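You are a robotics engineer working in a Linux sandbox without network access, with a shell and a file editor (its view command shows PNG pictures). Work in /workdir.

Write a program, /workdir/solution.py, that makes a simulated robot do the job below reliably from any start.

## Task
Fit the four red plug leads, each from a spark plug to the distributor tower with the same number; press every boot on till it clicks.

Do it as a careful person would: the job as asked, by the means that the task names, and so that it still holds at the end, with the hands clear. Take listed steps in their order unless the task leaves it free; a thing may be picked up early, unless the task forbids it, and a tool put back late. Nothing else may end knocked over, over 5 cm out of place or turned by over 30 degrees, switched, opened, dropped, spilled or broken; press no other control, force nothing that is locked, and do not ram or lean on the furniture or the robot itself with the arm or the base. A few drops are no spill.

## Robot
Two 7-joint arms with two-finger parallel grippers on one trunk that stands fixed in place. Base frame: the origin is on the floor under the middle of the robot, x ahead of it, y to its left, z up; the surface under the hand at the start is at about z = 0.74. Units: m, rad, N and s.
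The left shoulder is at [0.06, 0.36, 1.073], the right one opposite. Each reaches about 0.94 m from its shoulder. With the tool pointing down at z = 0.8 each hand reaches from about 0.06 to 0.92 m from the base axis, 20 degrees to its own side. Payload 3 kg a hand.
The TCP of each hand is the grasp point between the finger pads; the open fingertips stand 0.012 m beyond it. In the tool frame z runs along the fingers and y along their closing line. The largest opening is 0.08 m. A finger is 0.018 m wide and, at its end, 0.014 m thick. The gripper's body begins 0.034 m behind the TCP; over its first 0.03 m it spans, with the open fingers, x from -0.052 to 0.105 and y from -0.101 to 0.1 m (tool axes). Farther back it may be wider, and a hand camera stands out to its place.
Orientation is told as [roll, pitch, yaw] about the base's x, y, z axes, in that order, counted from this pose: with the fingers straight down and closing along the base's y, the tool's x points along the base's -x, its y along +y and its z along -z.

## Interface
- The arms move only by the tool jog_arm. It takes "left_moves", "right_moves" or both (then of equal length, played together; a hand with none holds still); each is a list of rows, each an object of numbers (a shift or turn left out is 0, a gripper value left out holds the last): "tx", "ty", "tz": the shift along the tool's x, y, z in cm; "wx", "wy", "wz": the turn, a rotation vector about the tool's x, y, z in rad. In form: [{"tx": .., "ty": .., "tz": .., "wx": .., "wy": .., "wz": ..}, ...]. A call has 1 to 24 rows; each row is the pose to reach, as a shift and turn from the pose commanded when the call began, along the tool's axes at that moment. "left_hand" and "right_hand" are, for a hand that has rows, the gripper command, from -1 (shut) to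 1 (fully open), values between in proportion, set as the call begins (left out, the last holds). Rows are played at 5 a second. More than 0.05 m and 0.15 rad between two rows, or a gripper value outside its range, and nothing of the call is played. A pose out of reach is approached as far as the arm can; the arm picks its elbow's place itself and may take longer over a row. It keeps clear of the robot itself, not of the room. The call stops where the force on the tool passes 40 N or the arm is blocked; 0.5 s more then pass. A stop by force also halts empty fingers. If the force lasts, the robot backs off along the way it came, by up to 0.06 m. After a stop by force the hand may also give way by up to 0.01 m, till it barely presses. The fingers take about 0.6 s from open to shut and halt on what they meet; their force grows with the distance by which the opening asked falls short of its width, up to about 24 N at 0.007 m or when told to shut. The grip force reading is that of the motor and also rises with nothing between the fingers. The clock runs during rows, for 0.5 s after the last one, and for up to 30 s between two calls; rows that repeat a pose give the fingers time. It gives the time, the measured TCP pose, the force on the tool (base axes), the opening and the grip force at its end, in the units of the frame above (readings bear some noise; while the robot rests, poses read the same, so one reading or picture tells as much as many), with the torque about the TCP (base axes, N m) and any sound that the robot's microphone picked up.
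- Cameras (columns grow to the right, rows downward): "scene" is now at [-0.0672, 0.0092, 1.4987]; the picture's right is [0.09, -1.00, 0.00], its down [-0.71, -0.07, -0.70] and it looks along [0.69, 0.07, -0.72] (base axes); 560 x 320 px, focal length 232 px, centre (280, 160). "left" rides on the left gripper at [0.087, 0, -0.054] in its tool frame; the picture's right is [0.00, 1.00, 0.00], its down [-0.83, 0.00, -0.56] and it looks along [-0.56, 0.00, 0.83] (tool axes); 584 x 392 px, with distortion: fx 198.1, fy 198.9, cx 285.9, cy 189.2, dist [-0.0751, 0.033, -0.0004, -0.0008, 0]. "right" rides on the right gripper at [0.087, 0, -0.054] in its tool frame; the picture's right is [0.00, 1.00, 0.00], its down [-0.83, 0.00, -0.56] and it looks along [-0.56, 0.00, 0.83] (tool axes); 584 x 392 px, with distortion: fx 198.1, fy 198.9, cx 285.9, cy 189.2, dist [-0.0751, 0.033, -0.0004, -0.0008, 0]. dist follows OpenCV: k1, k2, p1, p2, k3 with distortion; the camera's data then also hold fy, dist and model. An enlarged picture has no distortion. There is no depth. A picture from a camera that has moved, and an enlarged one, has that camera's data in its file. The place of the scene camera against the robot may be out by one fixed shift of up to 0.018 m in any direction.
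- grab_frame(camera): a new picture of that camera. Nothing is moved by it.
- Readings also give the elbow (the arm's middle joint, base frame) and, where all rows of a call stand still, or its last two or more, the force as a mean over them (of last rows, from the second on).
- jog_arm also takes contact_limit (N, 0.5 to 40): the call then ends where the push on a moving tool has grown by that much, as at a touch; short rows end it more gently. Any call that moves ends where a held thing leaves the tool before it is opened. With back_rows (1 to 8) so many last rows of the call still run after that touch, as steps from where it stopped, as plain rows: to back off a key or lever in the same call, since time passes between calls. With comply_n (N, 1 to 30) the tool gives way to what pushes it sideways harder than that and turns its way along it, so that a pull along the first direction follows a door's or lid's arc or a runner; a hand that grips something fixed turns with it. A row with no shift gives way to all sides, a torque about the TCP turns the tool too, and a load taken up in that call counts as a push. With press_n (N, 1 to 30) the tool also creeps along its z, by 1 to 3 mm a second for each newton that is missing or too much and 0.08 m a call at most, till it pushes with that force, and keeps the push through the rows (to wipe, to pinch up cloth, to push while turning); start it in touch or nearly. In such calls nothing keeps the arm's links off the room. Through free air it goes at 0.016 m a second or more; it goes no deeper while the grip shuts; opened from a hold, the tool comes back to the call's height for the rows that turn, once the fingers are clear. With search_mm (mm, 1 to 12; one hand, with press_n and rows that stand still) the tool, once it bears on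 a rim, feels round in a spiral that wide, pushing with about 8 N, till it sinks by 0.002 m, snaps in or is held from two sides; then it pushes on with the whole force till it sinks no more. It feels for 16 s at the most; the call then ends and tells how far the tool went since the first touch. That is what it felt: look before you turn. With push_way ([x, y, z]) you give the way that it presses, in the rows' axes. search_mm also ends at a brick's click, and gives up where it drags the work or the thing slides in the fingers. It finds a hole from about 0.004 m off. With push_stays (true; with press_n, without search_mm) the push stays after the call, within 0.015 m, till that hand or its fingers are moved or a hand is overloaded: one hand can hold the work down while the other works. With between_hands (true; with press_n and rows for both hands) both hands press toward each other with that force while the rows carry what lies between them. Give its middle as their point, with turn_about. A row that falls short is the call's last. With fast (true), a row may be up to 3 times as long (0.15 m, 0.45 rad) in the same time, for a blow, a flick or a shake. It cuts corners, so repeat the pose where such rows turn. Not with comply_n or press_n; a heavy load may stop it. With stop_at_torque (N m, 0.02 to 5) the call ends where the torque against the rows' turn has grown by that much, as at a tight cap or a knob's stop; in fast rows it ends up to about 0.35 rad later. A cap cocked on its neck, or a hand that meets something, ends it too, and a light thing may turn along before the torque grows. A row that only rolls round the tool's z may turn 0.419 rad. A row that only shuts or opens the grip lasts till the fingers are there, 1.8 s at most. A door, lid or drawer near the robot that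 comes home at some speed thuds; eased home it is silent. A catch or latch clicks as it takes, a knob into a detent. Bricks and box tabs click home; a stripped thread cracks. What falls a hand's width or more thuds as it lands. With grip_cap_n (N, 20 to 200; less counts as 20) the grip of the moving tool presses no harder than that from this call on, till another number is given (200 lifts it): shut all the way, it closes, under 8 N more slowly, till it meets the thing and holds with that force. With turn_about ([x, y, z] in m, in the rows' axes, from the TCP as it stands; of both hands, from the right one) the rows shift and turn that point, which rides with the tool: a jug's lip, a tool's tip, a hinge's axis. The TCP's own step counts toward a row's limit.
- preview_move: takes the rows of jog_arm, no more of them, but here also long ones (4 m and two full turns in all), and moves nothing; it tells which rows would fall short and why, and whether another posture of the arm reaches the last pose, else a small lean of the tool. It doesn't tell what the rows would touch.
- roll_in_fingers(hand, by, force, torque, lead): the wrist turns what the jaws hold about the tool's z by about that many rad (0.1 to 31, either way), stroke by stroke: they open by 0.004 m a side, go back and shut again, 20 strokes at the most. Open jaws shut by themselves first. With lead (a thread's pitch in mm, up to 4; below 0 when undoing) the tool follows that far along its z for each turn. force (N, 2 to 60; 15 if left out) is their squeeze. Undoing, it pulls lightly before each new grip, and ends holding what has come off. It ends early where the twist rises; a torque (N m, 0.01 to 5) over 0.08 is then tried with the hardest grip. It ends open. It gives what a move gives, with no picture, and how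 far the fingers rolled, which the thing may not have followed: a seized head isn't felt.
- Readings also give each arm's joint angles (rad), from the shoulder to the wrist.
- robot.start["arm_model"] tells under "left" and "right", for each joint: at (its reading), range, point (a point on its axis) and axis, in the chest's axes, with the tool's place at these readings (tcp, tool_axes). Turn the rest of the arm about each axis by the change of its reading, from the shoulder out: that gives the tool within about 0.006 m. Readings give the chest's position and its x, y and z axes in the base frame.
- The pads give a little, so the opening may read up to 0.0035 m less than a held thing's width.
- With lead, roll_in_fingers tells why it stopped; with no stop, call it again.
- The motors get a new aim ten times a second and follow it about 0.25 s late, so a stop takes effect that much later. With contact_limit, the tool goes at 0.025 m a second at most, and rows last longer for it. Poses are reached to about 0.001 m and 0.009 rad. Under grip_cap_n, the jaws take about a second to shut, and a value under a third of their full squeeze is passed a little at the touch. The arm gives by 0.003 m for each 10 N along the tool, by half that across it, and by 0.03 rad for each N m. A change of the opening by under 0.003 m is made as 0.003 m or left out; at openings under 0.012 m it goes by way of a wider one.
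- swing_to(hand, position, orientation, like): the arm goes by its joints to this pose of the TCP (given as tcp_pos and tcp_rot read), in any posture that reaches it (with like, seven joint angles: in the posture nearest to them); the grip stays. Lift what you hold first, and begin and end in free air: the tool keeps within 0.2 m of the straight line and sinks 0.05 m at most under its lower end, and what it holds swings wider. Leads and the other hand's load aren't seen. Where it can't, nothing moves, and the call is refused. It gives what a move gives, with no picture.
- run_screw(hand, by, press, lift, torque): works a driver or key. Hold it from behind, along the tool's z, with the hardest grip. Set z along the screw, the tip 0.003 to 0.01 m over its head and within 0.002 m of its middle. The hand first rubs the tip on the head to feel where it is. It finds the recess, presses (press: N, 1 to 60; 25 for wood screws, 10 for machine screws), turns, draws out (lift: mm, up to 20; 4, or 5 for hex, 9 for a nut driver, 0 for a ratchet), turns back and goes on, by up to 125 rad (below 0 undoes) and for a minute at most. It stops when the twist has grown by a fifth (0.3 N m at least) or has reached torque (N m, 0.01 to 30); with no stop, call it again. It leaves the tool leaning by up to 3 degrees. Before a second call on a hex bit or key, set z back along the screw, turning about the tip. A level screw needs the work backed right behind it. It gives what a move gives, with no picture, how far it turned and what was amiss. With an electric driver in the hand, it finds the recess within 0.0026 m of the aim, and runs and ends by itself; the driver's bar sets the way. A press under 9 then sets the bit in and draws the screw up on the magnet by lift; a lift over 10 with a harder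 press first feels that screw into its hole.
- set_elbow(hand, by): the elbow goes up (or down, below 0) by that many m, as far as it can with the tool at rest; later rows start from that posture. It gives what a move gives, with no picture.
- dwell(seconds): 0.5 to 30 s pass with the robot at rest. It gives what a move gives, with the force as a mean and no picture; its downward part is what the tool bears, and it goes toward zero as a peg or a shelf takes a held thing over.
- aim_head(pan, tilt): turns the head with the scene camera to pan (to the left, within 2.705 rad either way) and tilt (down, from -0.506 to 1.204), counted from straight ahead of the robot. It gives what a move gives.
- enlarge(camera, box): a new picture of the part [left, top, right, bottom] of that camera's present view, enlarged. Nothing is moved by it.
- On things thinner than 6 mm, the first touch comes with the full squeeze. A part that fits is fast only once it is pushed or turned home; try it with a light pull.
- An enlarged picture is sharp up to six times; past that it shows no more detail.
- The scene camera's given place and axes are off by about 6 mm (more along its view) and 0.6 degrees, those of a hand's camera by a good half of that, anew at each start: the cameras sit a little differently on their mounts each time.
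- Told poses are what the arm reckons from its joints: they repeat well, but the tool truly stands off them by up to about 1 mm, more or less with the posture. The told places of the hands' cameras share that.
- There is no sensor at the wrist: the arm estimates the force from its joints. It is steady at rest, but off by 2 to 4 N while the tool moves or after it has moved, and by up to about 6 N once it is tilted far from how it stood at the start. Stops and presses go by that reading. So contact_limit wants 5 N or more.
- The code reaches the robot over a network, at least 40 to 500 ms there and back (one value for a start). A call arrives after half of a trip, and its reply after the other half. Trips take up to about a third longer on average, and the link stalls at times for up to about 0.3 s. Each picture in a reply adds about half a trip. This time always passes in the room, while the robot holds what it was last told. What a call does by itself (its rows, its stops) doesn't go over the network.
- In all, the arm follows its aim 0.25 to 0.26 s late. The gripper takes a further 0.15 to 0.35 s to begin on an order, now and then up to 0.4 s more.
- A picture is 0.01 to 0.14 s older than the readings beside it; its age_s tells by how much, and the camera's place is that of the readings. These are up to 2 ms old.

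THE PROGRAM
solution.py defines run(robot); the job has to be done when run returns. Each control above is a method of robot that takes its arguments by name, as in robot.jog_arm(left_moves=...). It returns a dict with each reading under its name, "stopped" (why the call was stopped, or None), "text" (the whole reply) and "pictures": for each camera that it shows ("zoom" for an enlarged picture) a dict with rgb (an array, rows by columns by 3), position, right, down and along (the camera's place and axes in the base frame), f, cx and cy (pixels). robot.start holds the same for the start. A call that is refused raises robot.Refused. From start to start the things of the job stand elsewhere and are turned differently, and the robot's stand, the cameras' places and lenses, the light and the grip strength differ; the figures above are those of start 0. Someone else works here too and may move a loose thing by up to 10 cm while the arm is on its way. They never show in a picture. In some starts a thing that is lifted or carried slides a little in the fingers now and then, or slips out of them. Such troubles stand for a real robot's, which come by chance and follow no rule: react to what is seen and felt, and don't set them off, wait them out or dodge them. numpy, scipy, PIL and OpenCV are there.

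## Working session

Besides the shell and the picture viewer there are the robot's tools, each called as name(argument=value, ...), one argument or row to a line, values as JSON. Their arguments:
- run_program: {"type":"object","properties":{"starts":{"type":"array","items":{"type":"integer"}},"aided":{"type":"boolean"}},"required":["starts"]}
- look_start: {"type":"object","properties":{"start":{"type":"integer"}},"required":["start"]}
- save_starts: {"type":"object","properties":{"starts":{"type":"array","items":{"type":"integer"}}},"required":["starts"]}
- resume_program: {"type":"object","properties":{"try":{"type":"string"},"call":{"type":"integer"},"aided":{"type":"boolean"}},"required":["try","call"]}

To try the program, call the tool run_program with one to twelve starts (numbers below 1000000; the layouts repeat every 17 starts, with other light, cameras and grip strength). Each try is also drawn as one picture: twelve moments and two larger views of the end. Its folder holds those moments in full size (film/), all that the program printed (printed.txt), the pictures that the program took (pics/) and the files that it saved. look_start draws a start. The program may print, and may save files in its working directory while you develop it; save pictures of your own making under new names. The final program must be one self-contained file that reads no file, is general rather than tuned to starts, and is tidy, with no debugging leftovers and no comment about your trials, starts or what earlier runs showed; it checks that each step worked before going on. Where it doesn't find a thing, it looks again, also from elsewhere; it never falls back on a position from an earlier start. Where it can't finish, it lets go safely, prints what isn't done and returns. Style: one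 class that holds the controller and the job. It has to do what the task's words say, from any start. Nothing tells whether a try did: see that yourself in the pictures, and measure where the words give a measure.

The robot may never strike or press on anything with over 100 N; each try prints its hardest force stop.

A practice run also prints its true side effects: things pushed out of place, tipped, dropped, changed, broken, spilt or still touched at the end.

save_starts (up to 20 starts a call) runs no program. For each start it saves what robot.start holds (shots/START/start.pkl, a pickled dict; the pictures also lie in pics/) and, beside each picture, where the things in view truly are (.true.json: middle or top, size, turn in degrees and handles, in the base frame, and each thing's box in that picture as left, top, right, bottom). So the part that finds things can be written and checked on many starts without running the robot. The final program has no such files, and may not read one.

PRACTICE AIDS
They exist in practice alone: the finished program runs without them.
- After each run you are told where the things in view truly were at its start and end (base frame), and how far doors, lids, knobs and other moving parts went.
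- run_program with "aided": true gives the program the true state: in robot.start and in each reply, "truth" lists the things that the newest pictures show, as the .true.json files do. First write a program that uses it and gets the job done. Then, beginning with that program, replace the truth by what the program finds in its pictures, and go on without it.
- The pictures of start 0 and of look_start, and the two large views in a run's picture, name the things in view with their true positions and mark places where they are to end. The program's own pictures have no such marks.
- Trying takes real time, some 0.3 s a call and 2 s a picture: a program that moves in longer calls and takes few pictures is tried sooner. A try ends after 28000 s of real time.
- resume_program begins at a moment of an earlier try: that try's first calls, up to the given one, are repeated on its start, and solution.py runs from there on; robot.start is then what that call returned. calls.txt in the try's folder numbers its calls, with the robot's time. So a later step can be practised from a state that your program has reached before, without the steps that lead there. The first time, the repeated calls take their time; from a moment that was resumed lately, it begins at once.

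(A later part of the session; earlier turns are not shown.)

run_program(
  starts=[200,201,202,203,204,205,206,207,208,209,210,211],
  aided=false,
)

```text
start 200: the program ran to its end; ended at 335 s after 213 calls; force stops 0; side effects: none; picture: runs/048_start200/film.png
truly, at the start (base frame, m): plug lead middle [0.516, -0.025, 0.745]; lead boot middle [0.497, 0.161, 0.749], turned 6.0 degrees; lead boot middle [0.535, -0.211, 0.749], turned -175.0 degrees; plug lead middle [0.57, 0.01, 0.745]; lead boot middle [0.566, 0.197, 0.749], turned 2.0 degrees; lead boot middle [0.574, -0.177, 0.749], turned -180.0 degrees; plug lead middle [0.697, -0.027, 0.749]; lead boot middle [0.713, 0.158, 0.75], turned -176.0 degrees; lead boot middle [0.713, -0.213, 0.75], turned -12.0 degrees; plug lead middle [0.657, 0.007, 0.745]; lead boot middle [0.657, 0.194, 0.749], turned 0.0 degrees; lead boot middle [0.656, -0.18, 0.749], turned 179.0 degrees; red tape gun middle [0.652, 0.374, 0.769], turned 10.0 degrees; caliper pad middle [0.617, -0.545, 0.78], turned -90.0 degrees
truly, at the end (base frame, m): plug lead middle [0.773, -0.032, 0.959]; lead boot middle [0.734, 0.004, 0.864], turned -79.0 degrees; lead boot middle [0.813, -0.058, 0.856], turned -105.0 degrees; plug lead middle [0.777, -0.085, 0.957]; lead boot middle [0.734, -0.043, 0.863], turned 12.0 degrees; lead boot middle [0.813, -0.134, 0.856], turned -105.0 degrees; plug lead middle [0.746, 0.052, 0.955]; lead boot middle [0.813, 0.095, 0.856], turned 122.0 degrees; lead boot middle [0.688, 0.003, 0.863], turned -32.0 degrees; plug lead middle [0.754, -0.009, 0.957]; lead boot middle [0.813, 0.019, 0.856], turned -71.0 degrees; lead boot middle [0.688, -0.043, 0.863], turned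 -128.0 degrees; red tape gun middle [0.652, 0.374, 0.769], turned 10.0 degrees; sold label middle [0.858, 0.31, 0.815], turned -90.0 degrees; caliper pad middle [0.665, -0.545, 0.78], turned -90.0 degrees; caliper pad middle [0.617, -0.545, 0.78], turned -90.0 degrees
truly, parts that move: shipping carton right wall turns from 90 (shut) to 0 (open) degrees: 2 at the start, 2 to 2 on the way, 2 at the end; shipping carton right bottom flap turns from 90 (shut) to 0 (open) degrees: -0 at the start, -0 to -0 on the way, -0 at the end
All four leads are fitted.

start 201: the program ran to its end; ended at 360 s after 210 calls; force stops 0; side effects: none; picture: runs/048_start201/film.png
truly, at the start (base frame, m): plug lead middle [0.462, -0.027, 0.745]; lead boot middle [0.461, 0.16, 0.749], turned 1.0 degrees; lead boot middle [0.464, -0.214, 0.749], turned 180.0 degrees; plug lead middle [0.508, -0.023, 0.745]; lead boot middle [0.499, 0.164, 0.749], turned 3.0 degrees; lead boot middle [0.516, -0.21, 0.749], turned -178.0 degrees; plug lead middle [0.553, -0.054, 0.745]; lead boot middle [0.549, 0.132, 0.749], turned 2.0 degrees; lead boot middle [0.556, -0.242, 0.749], turned -180.0 degrees; plug lead middle [0.606, -0.025, 0.745]; lead boot middle [0.654, 0.155, 0.749], turned -21.0 degrees; lead boot middle [0.593, -0.21, 0.749], turned -177.0 degrees; red tape gun middle [0.602, 0.324, 0.769], turned 10.0 degrees; sold label middle [0.808, 0.26, 0.815], turned -90.0 degrees; caliper pad middle [0.567, -0.595, 0.78], turned -90.0 degrees; caliper pad middle [0.615, -0.595, 0.78], turned -90.0 degrees
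truly, at the end (base frame, m): plug lead middle [0.724, -0.081, 0.959]; lead boot middle [0.684, -0.047, 0.863], turned -64.0 degrees; lead boot middle [0.763, -0.108, 0.857], turned -101.0 degrees; plug lead middle [0.702, -0.06, 0.957]; lead boot middle [0.763, -0.032, 0.856], turned -75.0 degrees; lead boot middle [0.638, -0.093, 0.864], turned -114.0 degrees; plug lead middle [0.726, -0.135, 0.958]; lead boot middle [0.684, -0.093, 0.863], turned 10.0 degrees; lead boot middle [0.763, -0.184, 0.857], turned -108.0 degrees; plug lead middle [0.707, -0.004, 0.954]; lead boot middle [0.763, 0.044, 0.856], turned -61.0 degrees; lead boot middle [0.638, -0.047, 0.863], turned 145.0 degrees; red tape gun middle [0.602, 0.324, 0.769], turned 10.0 degrees; sold label middle [0.808, 0.26, 0.815], turned -90.0 degrees; caliper pad middle [0.615, -0.595, 0.78], turned -90.0 degrees; caliper pad middle [0.567, -0.595, 0.78], turned -90.0 degrees
truly, parts that move: shipping carton right wall turns from 90 (shut) to 0 (open) degrees: 2 at the start, 2 to 2 on the way, 2 at the end; shipping carton right bottom flap turns from 90 (shut) to 0 (open) degrees: -0 at the start, -0 to -0 on the way, -0 at the end; shipping carton right top flap turns from 90 (shut) to 0 (open) degrees: -0 at the start, -0 to -0 on the way, -0 at the end
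All four leads are fitted.

start 202: the program ran to its end; ended at 317 s after 194 calls; force stops 0; side effects: none; picture: runs/048_start202/film.png
truly, at the start (base frame, m): plug lead middle [0.459, -0.005, 0.745]; lead boot middle [0.433, 0.18, 0.749], turned 8.0 degrees; lead boot middle [0.484, -0.191, 0.749], turned -173.0 degrees; plug lead middle [0.528, 0.101, 0.745]; lead boot middle [0.528, 0.288, 0.749], turned 2.0 degrees; lead boot middle [0.508, -0.084, 0.749], turned 170.0 degrees; plug lead middle [0.533, 0.124, 0.752]; lead boot middle [0.549, 0.31, 0.749], turned -12.0 degrees; lead boot middle [0.544, -0.062, 0.75], turned -171.0 degrees; plug lead middle [0.566, 0.054, 0.747]; lead boot middle [0.662, 0.212, 0.75], turned -47.0 degrees; lead boot middle [0.522, -0.124, 0.751], turned -172.0 degrees; red tape gun middle [0.602, 0.424, 0.769], turned 10.0 degrees; sold label middle [0.808, 0.36, 0.815], turned -90.0 degrees; caliper pad middle [0.567, -0.495, 0.78], turned -90.0 degrees; caliper pad middle [0.615, -0.495, 0.78], turned -90.0 degrees
truly, at the end (base frame, m): plug lead middle [0.724, 0.018, 0.959]; lead boot middle [0.684, 0.053, 0.863], turned -83.0 degrees; lead boot middle [0.763, -0.008, 0.856], turned -115.0 degrees; plug lead middle [0.703, 0.04, 0.957]; lead boot middle [0.763, 0.068, 0.856], turned -67.0 degrees; lead boot middle [0.638, 0.006, 0.864], turned -114.0 degrees; plug lead middle [0.697, 0.103, 0.955]; lead boot middle [0.763, 0.144, 0.856], turned 111.0 degrees; lead boot middle [0.638, 0.053, 0.863], turned -22.0 degrees; plug lead middle [0.722, -0.042, 0.957]; lead boot middle [0.683, 0.007, 0.863], turned 165.0 degrees; lead boot middle [0.763, -0.084, 0.857], turned 111.0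 degrees; red tape gun middle [0.602, 0.424, 0.769], turned 10.0 degrees; sold label middle [0.808, 0.36, 0.815], turned -90.0 degrees; caliper pad middle [0.615, -0.495, 0.78], turned -90.0 degrees; caliper pad middle [0.567, -0.495, 0.78], turned -90.0 degrees
truly, parts that move: shipping carton right wall turns from 90 (shut) to 0 (open) degrees: 2 at the start, 2 to 2 on the way, 2 at the end
All four leads are fitted.

start 203: the program ran to its end; ended at 342 s after 205 calls; force stops 0; side effects: none; picture: runs/048_start203/film.png
truly, at the start (base frame, m): plug lead middle [0.491, -0.034, 0.745]; lead boot middle [0.495, 0.153, 0.749], turned -1.0 degrees; lead boot middle [0.486, -0.221, 0.749], turned 178.0 degrees; plug lead middle [0.544, -0.059, 0.745]; lead boot middle [0.559, 0.127, 0.749], turned -4.0 degrees; lead boot middle [0.529, -0.246, 0.749], turned 175.0 degrees; plug lead middle [0.59, 0.007, 0.745]; lead boot middle [0.573, 0.194, 0.749], turned 6.0 degrees; lead boot middle [0.606, -0.179, 0.749], turned -176.0 degrees; plug lead middle [0.641, -0.025, 0.745]; lead boot middle [0.633, 0.162, 0.749], turned 3.0 degrees; lead boot middle [0.649, -0.212, 0.749], turned -178.0 degrees; red tape gun middle [0.652, 0.374, 0.769], turned 10.0 degrees; sold label middle [0.858, 0.31, 0.815], turned -90.0 degrees
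truly, at the end (base frame, m): plug lead middle [0.774, -0.031, 0.959]; lead boot middle [0.734, 0.004, 0.863], turned -76.0 degrees; lead boot middle [0.813, -0.058, 0.857], turned -104.0 degrees; plug lead middle [0.776, -0.084, 0.958]; lead boot middle [0.734, -0.043, 0.863], turned -2.0 degrees; lead boot middle [0.813, -0.134, 0.857], turned -100.0 degrees; plug lead middle [0.753, -0.01, 0.957]; lead boot middle [0.813, 0.019, 0.856], turned -80.0 degrees; lead boot middle [0.688, -0.043, 0.863], turned -111.0 degrees; plug lead middle [0.756, 0.048, 0.954]; lead boot middle [0.813, 0.095, 0.856], turned -65.0 degrees; lead boot middle [0.688, 0.003, 0.863], turned 148.0 degrees; red tape gun middle [0.652, 0.374, 0.769], turned 10.0 degrees; sold label middle [0.858, 0.31, 0.815], turned -90.0 degrees; caliper pad middle [0.665, -0.545, 0.78], turned -90.0 degrees; caliper pad middle [0.617, -0.545, 0.78], turned -90.0 degrees
truly, parts that move: shipping carton right wall turns from 90 (shut) to 0 (open) degrees: 2 at the start, 2 to 2 on the way, 2 at the end; shipping carton right bottom flap turns from 90 (shut) to 0 (open) degrees: -0 at the start, -0 to -0 on the way, -0 at the end; shipping carton right top flap turns from 90 (shut) to 0 (open) degrees: -0 at the start, -0 to -0 on the way, -0 at the end
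Setback: the free boot of the lead does not stand as it should.
All four leads are fitted.

start 204: the program ran to its end; ended at 332 s after 215 calls; force stops 0; side effects: none; picture: runs/048_start204/film.png
truly, at the start (base frame, m): plug lead middle [0.461, 0.014, 0.745]; lead boot middle [0.436, 0.199, 0.749], turned 8.0 degrees; lead boot middle [0.486, -0.172, 0.749], turned -173.0 degrees; plug lead middle [0.619, 0.106, 0.745]; lead boot middle [0.62, 0.293, 0.749], turned 2.0 degrees; lead boot middle [0.619, -0.081, 0.749], turned 179.0 degrees; plug lead middle [0.547, 0.013, 0.745]; lead boot middle [0.55, 0.2, 0.749], turned 0.0 degrees; lead boot middle [0.544, -0.174, 0.749], turned 178.0 degrees; plug lead middle [0.637, 0.013, 0.749]; lead boot middle [0.633, 0.2, 0.75], turned -169.0 degrees; lead boot middle [0.642, -0.174, 0.749], turned 1.0 degrees; red tape gun middle [0.602, 0.424, 0.769], turned 10.0 degrees; sold label middle [0.808, 0.36, 0.815], turned -90.0 degrees; label feeder middle [0.834, 0.36, 0.777], turned -90.0 degrees
truly, at the end (base frame, m): plug lead middle [0.724, 0.018, 0.959]; lead boot middle [0.684, 0.053, 0.863], turned -82.0 degrees; lead boot middle [0.763, -0.009, 0.856], turned -96.0 degrees; plug lead middle [0.703, 0.038, 0.957]; lead boot middle [0.763, 0.068, 0.856], turned -86.0 degrees; lead boot middle [0.638, 0.007, 0.863], turned -97.0 degrees; plug lead middle [0.724, -0.035, 0.958]; lead boot middle [0.684, 0.007, 0.863], turned 32.0 degrees; lead boot middle [0.763, -0.085, 0.857], turned -105.0 degrees; plug lead middle [0.707, 0.096, 0.954]; lead boot middle [0.763, 0.144, 0.856], turned -69.0 degrees; lead boot middle [0.638, 0.053, 0.863], turned 152.0 degrees;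 red tape gun middle [0.602, 0.424, 0.769], turned 10.0 degrees; sold label middle [0.808, 0.36, 0.815], turned -90.0 degrees; caliper pad middle [0.615, -0.495, 0.78], turned -90.0 degrees; caliper pad middle [0.567, -0.495, 0.78], turned -90.0 degrees
truly, parts that move: shipping carton right wall turns from 90 (shut) to 0 (open) degrees: 2 at the start, 2 to 2 on the way, 2 at the end; shipping carton right top flap turns from 90 (shut) to 0 (open) degrees: -0 at the start, -0 to -0 on the way, -0 at the end
All four leads are fitted.

start 205: the program ran to its end; ended at 387 s after 223 calls; force stops 0; side effects: none; picture: runs/048_start205/film.png
truly, at the start (base frame, m): plug lead middle [0.501, -0.019, 0.745]; lead boot middle [0.52, 0.167, 0.749], turned -5.0 degrees; lead boot middle [0.482, -0.205, 0.749], turned 173.0 degrees; plug lead middle [0.614, 0.057, 0.745]; lead boot middle [0.643, 0.241, 0.749], turned -5.0 degrees; lead boot middle [0.582, -0.128, 0.749], turned 171.0 degrees; plug lead middle [0.603, -0.04, 0.748]; lead boot middle [0.573, 0.144, 0.749], turned 12.0 degrees; lead boot middle [0.602, -0.226, 0.749], turned 177.0 degrees; plug lead middle [0.667, 0.037, 0.745]; lead boot middle [0.726, 0.214, 0.749], turned -22.0 degrees; lead boot middle [0.627, -0.145, 0.749], turned 170.0 degrees; red tape gun middle [0.652, 0.374, 0.769], turned 10.0 degrees; caliper pad middle [0.617, -0.545, 0.78], turned -90.0 degrees; sold label middle [0.858, 0.31, 0.815], turned -90.0 degrees; caliper pad middle [0.665, -0.545, 0.78], turned -90.0 degrees
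truly, at the end (base frame, m): plug lead middle [0.774, -0.03, 0.959]; lead boot middle [0.734, 0.003, 0.863], turned -74.0 degrees; lead boot middle [0.813, -0.058, 0.856], turned -104.0 degrees; plug lead middle [0.752, -0.009, 0.957]; lead boot middle [0.813, 0.018, 0.856], turned -82.0 degrees; lead boot middle [0.688, -0.043, 0.863], turned -112.0 degrees; plug lead middle [0.776, -0.085, 0.957]; lead boot middle [0.734, -0.043, 0.863], turned 66.0 degrees; lead boot middle [0.813, -0.134, 0.857], turned -152.0 degrees; plug lead middle [0.758, 0.046, 0.954]; lead boot middle [0.813, 0.094, 0.856], turned -67.0 degrees; lead boot middle [0.688, 0.003, 0.863], turned 150.0 degrees; red tape gun middle [0.652, 0.374, 0.769], turned 10.0 degrees; sold label middle [0.858, 0.31, 0.815], turned -90.0 degrees; caliper pad middle [0.665, -0.545, 0.78], turned -90.0 degrees; caliper pad middle [0.617, -0.545, 0.78], turned -90.0 degrees
truly, parts that move: shipping carton right wall turns from 90 (shut) to 0 (open) degrees: 2 at the start, 2 to 2 on the way, 2 at the end
All four leads are fitted.

start 206: the program ran to its end; ended at 345 s after 219 calls; force stops 0; side effects: none; picture: runs/048_start206/film.png
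truly, at the start (base frame, m): plug lead middle [0.509, 0.016, 0.745]; lead boot middle [0.533, 0.202, 0.749], turned -7.0 degrees; lead boot middle [0.485, -0.169, 0.749], turned 172.0 degrees; plug lead middle [0.56, -0.052, 0.745]; lead boot middle [0.569, 0.135, 0.749], turned -2.0 degrees; lead boot middle [0.551, -0.239, 0.749], turned 176.0 degrees; plug lead middle [0.611, -0.024, 0.745]; lead boot middle [0.611, 0.163, 0.749], turned 0.0 degrees; lead boot middle [0.611, -0.211, 0.749], turned 179.0 degrees; plug lead middle [0.696, 0.024, 0.749]; lead boot middle [0.711, 0.21, 0.75], turned 176.0 degrees; lead boot middle [0.701, -0.163, 0.749], turned 3.0 degrees; sold label middle [0.858, 0.31, 0.815], turned -90.0 degrees; red tape gun middle [0.652, 0.374, 0.769], turned 10.0 degrees; caliper pad middle [0.617, -0.545, 0.78], turned -90.0 degrees; label feeder middle [0.884, 0.31, 0.777], turned -90.0 degrees
truly, at the end (base frame, m): plug lead middle [0.774, -0.031, 0.959]; lead boot middle [0.734, 0.003, 0.863], turned -81.0 degrees; lead boot middle [0.813, -0.058, 0.856], turned -96.0 degrees; plug lead middle [0.775, -0.085, 0.957]; lead boot middle [0.734, -0.043, 0.863], turned 15.0 degrees; lead boot middle [0.813, -0.134, 0.856], turned -100.0 degrees; plug lead middle [0.753, -0.011, 0.957]; lead boot middle [0.813, 0.018, 0.856], turned -77.0 degrees; lead boot middle [0.688, -0.044, 0.864], turned -108.0 degrees; plug lead middle [0.746, 0.054, 0.955]; lead boot middle [0.813, 0.095, 0.856], turned 164.0 degrees; lead boot middle [0.688, 0.003, 0.864], turned -78.0 degrees; red tape gun middle [0.652, 0.374, 0.769], turned 10.0 degrees; sold label middle [0.858, 0.31, 0.815], turned -90.0 degrees; caliper pad middle [0.665, -0.545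, 0.78], turned -90.0 degrees; caliper pad middle [0.617, -0.545, 0.78], turned -90.0 degrees
truly, parts that move: shipping carton right wall turns from 90 (shut) to 0 (open) degrees: 2 at the start, 2 to 2 on the way, 2 at the end; shipping carton right bottom flap turns from 90 (shut) to 0 (open) degrees: -0 at the start, -0 to -0 on the way, -0 at the end; shipping carton right top flap turns from 90 (shut) to 0 (open) degrees: -0 at the start, -0 to -0 on the way, -0 at the end
Setback: the free boot of the lead does not stand as it should.
All four leads are fitted.

start 207: the program ran to its end; ended at 370 s after 210 calls; force stops 0; side effects: none; picture: runs/048_start207/film.png
truly, at the start (base frame, m): plug lead middle [0.459, -0.035, 0.745]; lead boot middle [0.435, 0.15, 0.749], turned 8.0 degrees; lead boot middle [0.482, -0.221, 0.749], turned -174.0 degrees; plug lead middle [0.515, -0.057, 0.745]; lead boot middle [0.508, 0.13, 0.749], turned 2.0 degrees; lead boot middle [0.521, -0.244, 0.749], turned -179.0 degrees; plug lead middle [0.561, -0.074, 0.745]; lead boot middle [0.561, 0.113, 0.749], turned 0.0 degrees; lead boot middle [0.561, -0.261, 0.749], turned 179.0 degrees; plug lead middle [0.616, -0.047, 0.745]; lead boot middle [0.619, 0.14, 0.749], turned -1.0 degrees; lead boot middle [0.612, -0.234, 0.749], turned 178.0 degrees; sold label middle [0.808, 0.26, 0.815], turned -90.0 degrees; red tape gun middle [0.602, 0.324, 0.769], turned 10.0 degrees; label feeder middle [0.834, 0.26, 0.777], turned -90.0 degrees
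truly, at the end (base frame, m): plug lead middle [0.725, -0.079, 0.959]; lead boot middle [0.684, -0.046, 0.864], turned -83.0 degrees; lead boot middle [0.763, -0.108, 0.856], turned -95.0 degrees; plug lead middle [0.725, -0.135, 0.958]; lead boot middle [0.684, -0.093, 0.863], turned 13.0 degrees; lead boot middle [0.763, -0.184, 0.856], turned -93.0 degrees; plug lead middle [0.702, -0.058, 0.957]; lead boot middle [0.763, -0.031, 0.857], turned -79.0 degrees; lead boot middle [0.638, -0.093, 0.863], turned -109.0 degrees; plug lead middle [0.705, -0.003, 0.955]; lead boot middle [0.763, 0.044, 0.856], turned -87.0 degrees; lead boot middle [0.638, -0.047, 0.863], turned 173.0 degrees; red tape gun middle [0.602, 0.324, 0.769], turned 10.0 degrees; sold label middle [0.808, 0.26, 0.815], turned -90.0 degrees; caliper pad middle [0.615, -0.595, 0.78], turned -90.0 degrees; caliper pad middle [0.567, -0.595, 0.78], turned -90.0 degrees
truly, parts that move: shipping carton right wall turns from 90 (shut) to 0 (open) degrees: 2 at the start, 2 to 2 on the way, 2 at the end; shipping carton right bottom flap turns from 90 (shut) to 0 (open) degrees: -0 at the start, -0 to -0 on the way, -0 at the end; shipping carton right top flap turns from 90 (shut) to 0 (open) degrees: -0 at the start, -0 to -0 on the way, -0 at the end
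All four leads are fitted.

start 208: the program ran to its end; ended at 386 s after 245 calls; force stops 0; side effects: none; picture: runs/048_start208/film.png
truly, at the start (base frame, m): plug lead middle [0.516, -0.112, 0.745]; lead boot middle [0.524, 0.075, 0.749], turned -2.0 degrees; lead boot middle [0.507, -0.299, 0.749], turned 177.0 degrees; plug lead middle [0.587, -0.05, 0.745]; lead boot middle [0.598, 0.137, 0.749], turned -3.0 degrees; lead boot middle [0.575, -0.237, 0.749], turned 176.0 degrees; plug lead middle [0.695, -0.067, 0.749]; lead boot middle [0.705, 0.119, 0.75], turned 178.0 degrees; lead boot middle [0.698, -0.254, 0.749], turned 1.0 degrees; plug lead middle [0.647, -0.129, 0.745]; lead boot middle [0.657, 0.058, 0.749], turned -3.0 degrees; lead boot middle [0.636, -0.316, 0.749], turned 176.0 degrees; red tape gun middle [0.652, 0.274, 0.769], turned 10.0 degrees; sold label middle [0.858, 0.21, 0.815], turned -90.0 degrees; label feeder middle [0.884, 0.21, 0.777], turned -90.0 degrees
truly, at the end (base frame, m): plug lead middle [0.774, -0.13, 0.959]; lead boot middle [0.734, -0.096, 0.863], turned -74.0 degrees; lead boot middle [0.813, -0.158, 0.856], turned -108.0 degrees; plug lead middle [0.775, -0.185, 0.957]; lead boot middle [0.734, -0.143, 0.863], turned 16.0 degrees; lead boot middle [0.813, -0.234, 0.856], turned -114.0 degrees; plug lead middle [0.746, -0.047, 0.955]; lead boot middle [0.813, -0.005, 0.856], turned 167.0 degrees; lead boot middle [0.688, -0.097, 0.863], turned -74.0 degrees; plug lead middle [0.753, -0.108, 0.957]; lead boot middle [0.813, -0.081, 0.856], turned -75.0 degrees; lead boot middle [0.688, -0.143, 0.863], turned -116.0 degrees; red tape gun middle [0.652, 0.274, 0.769], turned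 10.0 degrees; sold label middle [0.858, 0.21, 0.815], turned -90.0 degrees; caliper pad middle [0.665, -0.645, 0.78], turned -90.0 degrees; caliper pad middle [0.617, -0.645, 0.78], turned -90.0 degrees
truly, parts that move: shipping carton right wall turns from 90 (shut) to 0 (open) degrees: 2 at the start, 2 to 2 on the way, 2 at the end; shipping carton right top flap turns from 90 (shut) to 0 (open) degrees: -0 at the start, -0 to -0 on the way, -0 at the end
Setback: a post is out of reach.
All four leads are fitted.

start 209: the program ran to its end; ended at 300 s after 196 calls; force stops 0; side effects: none; picture: runs/048_start209/film.png
truly, at the start (base frame, m): plug lead middle [0.533, -0.005, 0.745]; lead boot middle [0.534, 0.182, 0.749], turned 0.0 degrees; lead boot middle [0.531, -0.192, 0.749], turned 179.0 degrees; plug lead middle [0.574, -0.012, 0.745]; lead boot middle [0.574, 0.175, 0.749], turned 0.0 degrees; lead boot middle [0.574, -0.199, 0.749], turned 179.0 degrees; plug lead middle [0.611, -0.024, 0.745]; lead boot middle [0.611, 0.163, 0.749], turned 0.0 degrees; lead boot middle [0.611, -0.211, 0.749], turned 179.0 degrees; plug lead middle [0.662, 0.015, 0.745]; lead boot middle [0.69, 0.2, 0.749], turned -12.0 degrees; lead boot middle [0.65, -0.172, 0.749], turned 178.0 degrees; red tape gun middle [0.652, 0.374, 0.769], turned 10.0 degrees; sold label middle [0.858, 0.31, 0.815], turned -90.0 degrees
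truly, at the end (base frame, m): plug lead middle [0.774, -0.03, 0.959]; lead boot middle [0.734, 0.004, 0.863], turned -71.0 degrees; lead boot middle [0.813, -0.058, 0.856], turned -108.0 degrees; plug lead middle [0.753, -0.009, 0.957]; lead boot middle [0.813, 0.019, 0.856], turned -67.0 degrees; lead boot middle [0.688, -0.043, 0.864], turned -100.0 degrees; plug lead middle [0.756, 0.046, 0.955]; lead boot middle [0.813, 0.094, 0.856], turned -83.0 degrees; lead boot middle [0.688, 0.003, 0.864], turned 159.0 degrees; plug lead middle [0.777, -0.082, 0.957]; lead boot middle [0.734, -0.043, 0.863], turned 25.0 degrees; lead boot middle [0.813, -0.133, 0.856], turned -123.0 degrees; red tape gun middle [0.652, 0.374, 0.769], turned 10.0 degrees; sold label middle [0.858, 0.31, 0.815], turned -90.0 degrees; caliper pad middle [0.665, -0.545, 0.78], turned -90.0 degrees; caliper pad middle [0.617, -0.545, 0.78], turned -90.0 degrees
truly, parts that move: shipping carton right wall turns from 90 (shut) to 0 (open) degrees: 2 at the start, 2 to 2 on the way, 2 at the end; shipping carton right bottom flap turns from 90 (shut) to 0 (open) degrees: -0 at the start, -0 to -0 on the way, -0 at the end; shipping carton right top flap turns from 90 (shut) to 0 (open) degrees: -0 at the start, -0 to -0 on the way, -0 at the end
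All four leads are fitted.

start 210: the program ran to its end; ended at 351 s after 211 calls; force stops 0; side effects: none; picture: runs/048_start210/film.png
truly, at the start (base frame, m): plug lead middle [0.449, 0.073, 0.745]; lead boot middle [0.434, 0.26, 0.749], turned 5.0 degrees; lead boot middle [0.463, -0.113, 0.749], turned -176.0 degrees; plug lead middle [0.577, 0.143, 0.745]; lead boot middle [0.516, 0.32, 0.749], turned 19.0 degrees; lead boot middle [0.638, -0.034, 0.749], turned -163.0 degrees; plug lead middle [0.557, 0.066, 0.745]; lead boot middle [0.56, 0.253, 0.75], turned -29.0 degrees; lead boot middle [0.558, -0.121, 0.749], turned -180.0 degrees; plug lead middle [0.671, 0.154, 0.75]; lead boot middle [0.645, 0.338, 0.75], turned 6.0 degrees; lead boot middle [0.67, -0.033, 0.75], turned 179.0 degrees; red tape gun middle [0.602, 0.474, 0.769], turned 10.0 degrees; pad shim middle [0.665, -0.445, 0.786], turned -90.0 degrees; pad shim middle [0.707, -0.445, 0.786], turned -90.0 degrees; caliper pad middle [0.615, -0.445, 0.78], turned -90.0 degrees
truly, at the end (base frame, m): plug lead middle [0.724, 0.07, 0.959]; lead boot middle [0.684, 0.103, 0.863], turned -75.0 degrees; lead boot middle [0.763, 0.042, 0.856], turned -106.0 degrees; plug lead middle [0.702, 0.091, 0.957]; lead boot middle [0.763, 0.119, 0.857], turned -80.0 degrees; lead boot middle [0.638, 0.057, 0.863], turned -113.0 degrees; plug lead middle [0.726, 0.015, 0.958]; lead boot middle [0.684, 0.057, 0.863], turned 4.0 degrees; lead boot middle [0.763, -0.034, 0.857], turned -101.0 degrees; plug lead middle [0.701, 0.149, 0.954]; lead boot middle [0.763, 0.194, 0.856], turned 52.0 degrees; lead boot middle [0.638, 0.103, 0.863], turned 32.0 degrees; red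 tape gun middle [0.602, 0.474, 0.769], turned 10.0 degrees; sold label middle [0.808, 0.41, 0.815], turned -90.0 degrees; caliper pad middle [0.615, -0.445, 0.78], turned -90.0 degrees; caliper pad middle [0.567, -0.445, 0.78], turned -90.0 degrees
truly, parts that move: shipping carton right wall turns from 90 (shut) to 0 (open) degrees: 2 at the start, 2 to 2 on the way, 2 at the end
All four leads are fitted.

start 211: the program ran to its end; ended at 339 s after 204 calls; force stops 0; side effects: none; picture: runs/048_start211/film.png
truly, at the start (base frame, m): plug lead middle [0.462, -0.001, 0.745]; lead boot middle [0.439, 0.184, 0.749], turned 7.0 degrees; lead boot middle [0.484, -0.187, 0.749], turned -174.0 degrees; plug lead middle [0.509, 0.067, 0.745]; lead boot middle [0.513, 0.254, 0.749], turned -1.0 degrees; lead boot middle [0.505, -0.12, 0.749], turned 178.0 degrees; plug lead middle [0.602, 0.024, 0.745]; lead boot middle [0.557, 0.205, 0.749], turned 11.0 degrees; lead boot middle [0.661, -0.153, 0.749], turned -161.0 degrees; plug lead middle [0.614, 0.078, 0.748]; lead boot middle [0.617, 0.265, 0.749], turned 0.0 degrees; lead boot middle [0.589, -0.107, 0.749], turned 171.0 degrees; red tape gun middle [0.602, 0.424, 0.769], turned 10.0 degrees; pad shim middle [0.665, -0.495, 0.786], turned -90.0 degrees; caliper pad middle [0.615, -0.495, 0.78], turned -90.0 degrees
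truly, at the end (base frame, m): plug lead middle [0.724, 0.018, 0.959]; lead boot middle [0.684, 0.053, 0.863], turned -78.0 degrees; lead boot middle [0.763, -0.008, 0.856], turned -104.0 degrees; plug lead middle [0.726, -0.034, 0.958]; lead boot middle [0.684, 0.007, 0.863], turned 28.0 degrees; lead boot middle [0.763, -0.084, 0.857], turned -104.0 degrees; plug lead middle [0.705, 0.04, 0.957]; lead boot middle [0.763, 0.069, 0.857], turned -76.0 degrees; lead boot middle [0.638, 0.007, 0.863], turned -127.0 degrees; plug lead middle [0.706, 0.097, 0.955]; lead boot middle [0.763, 0.144, 0.856], turned -79.0 degrees; lead boot middle [0.638, 0.053, 0.863], turned 171.0 degrees; red tape gun middle [0.602, 0.424, 0.769], turned 10.0 degrees; sold label middle [0.808, 0.36, 0.815], turned -90.0 degrees; caliper pad middle [0.615, -0.495, 0.78], turned -90.0 degrees; caliper pad middle [0.567, -0.495, 0.78], turned -90.0 degrees
truly, parts that move: shipping carton right wall turns from 90 (shut) to 0 (open) degrees: 2 at the start, 2 to 2 on the way, 2 at the end; shipping carton right bottom flap turns from 90 (shut) to 0 (open) degrees: -0 at the start, -0 to -0 on the way, -0 at the end
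Setback: the free boot of the lead does not stand as it should.
All four leads are fitted.
```

```bash
cd /workdir && sed -e 's/^D=.*/D={200:(.711,-.020),201:(.661,-.070),202:(.661,.030),203:(.711,-.020),204:(.661,.030),205:(.711,-.020),206:(.711,-.020),207:(.661,-.070),208:(.711,-.120),209:(.711,-.020),210:(.661,.080),211:(.661,.030)}/' -e 's/045/048/g' /tmp/lab.py > /tmp/lab2.py && python3 /tmp/lab2.py; cmp runs/048_start211/solution.py solution.py && echo "same file"
```

```text
same file
```

View /workdir/v/labels048.png

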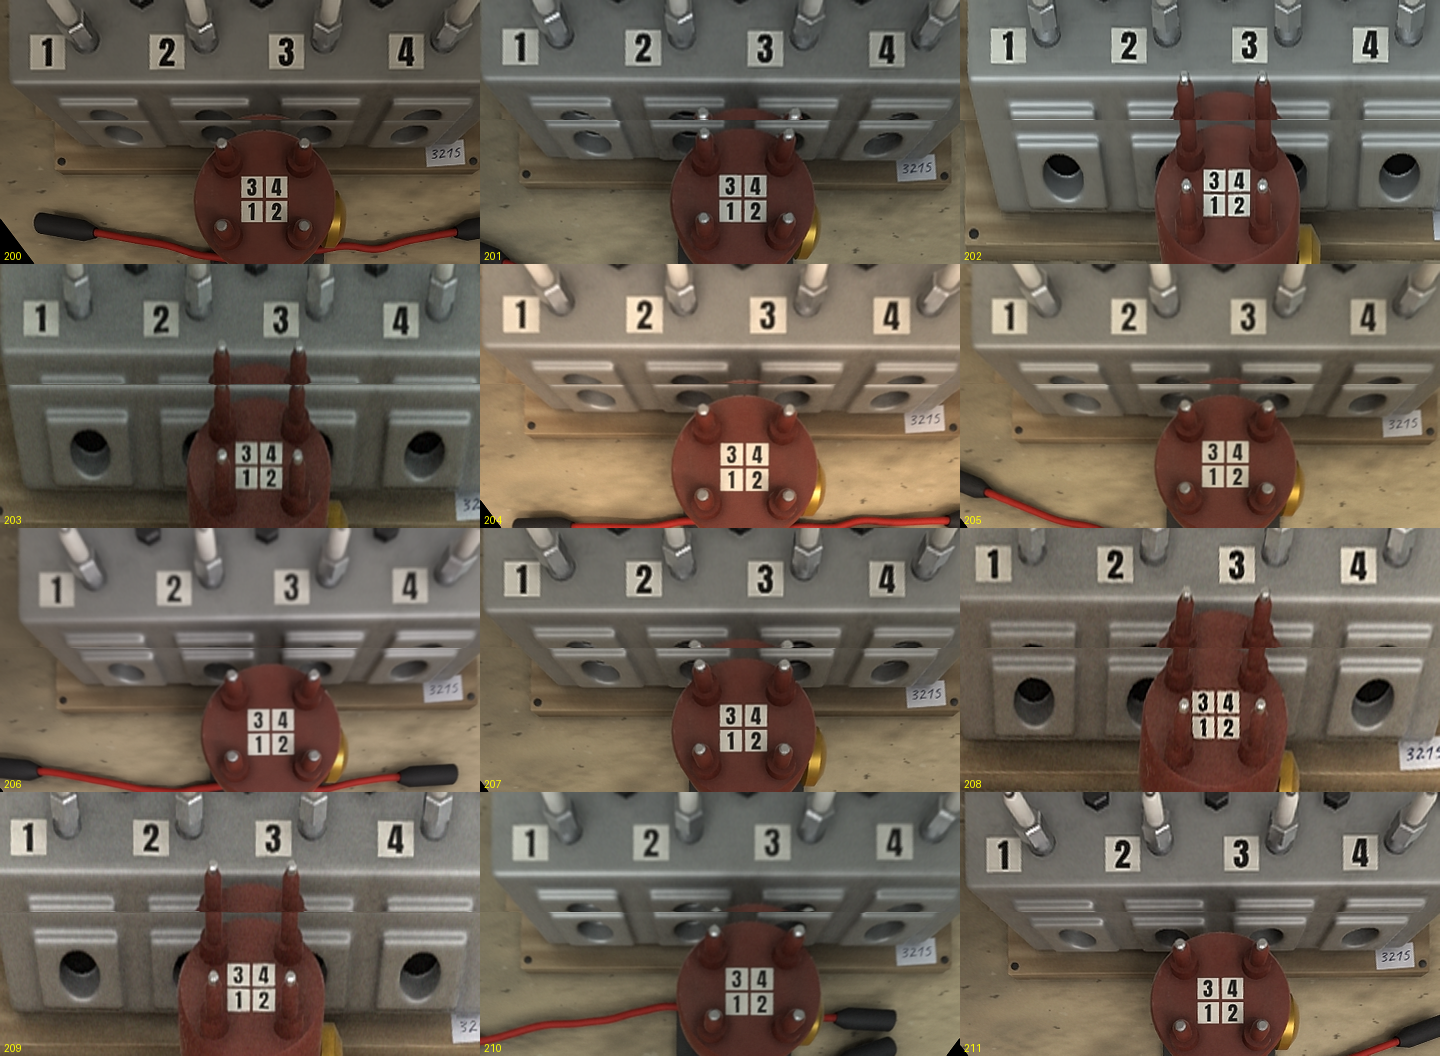

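View /workdir/runs/048_start208/film.png

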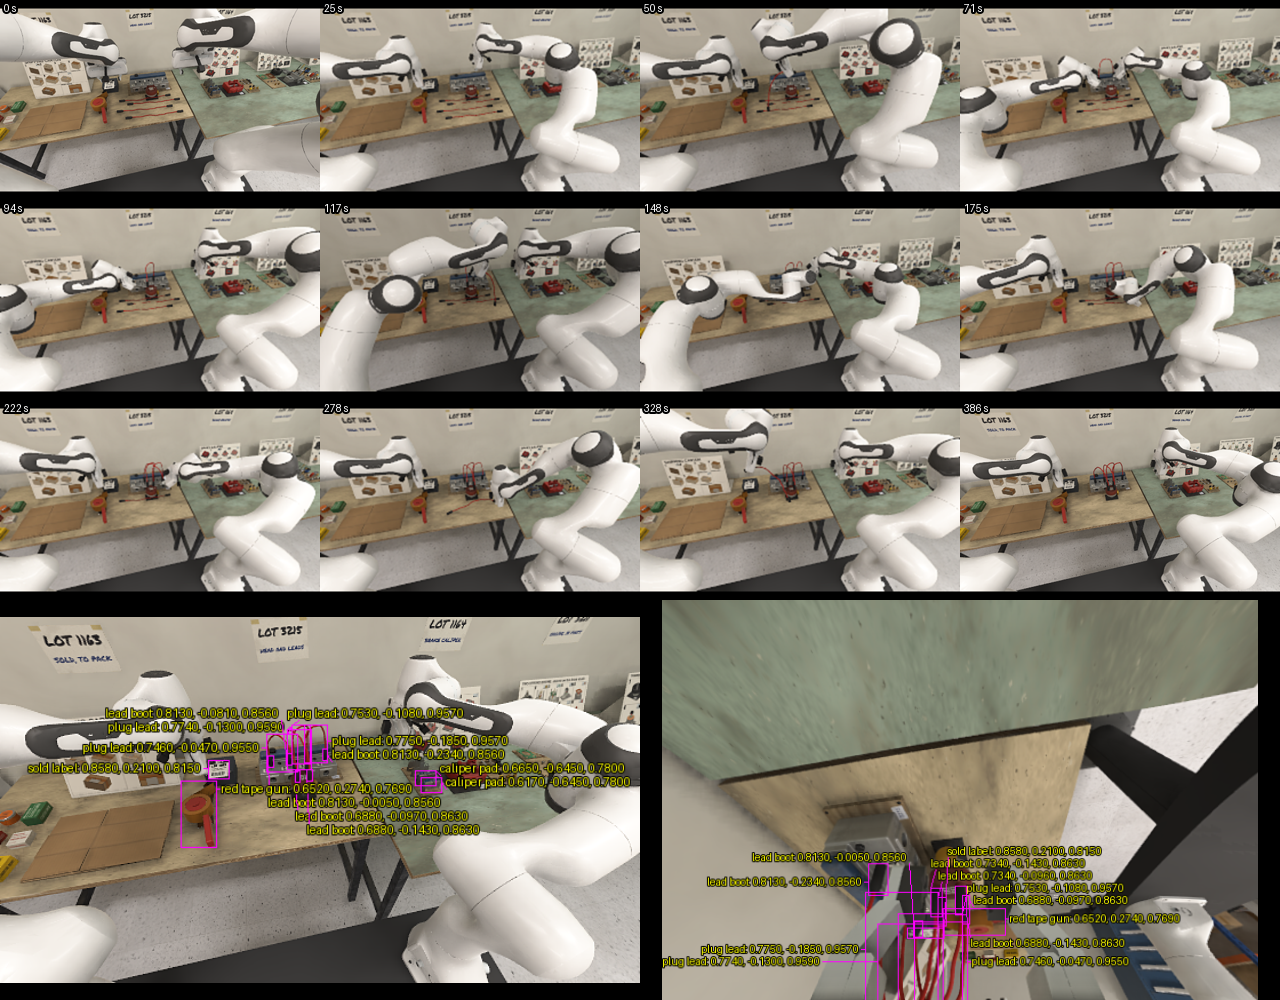

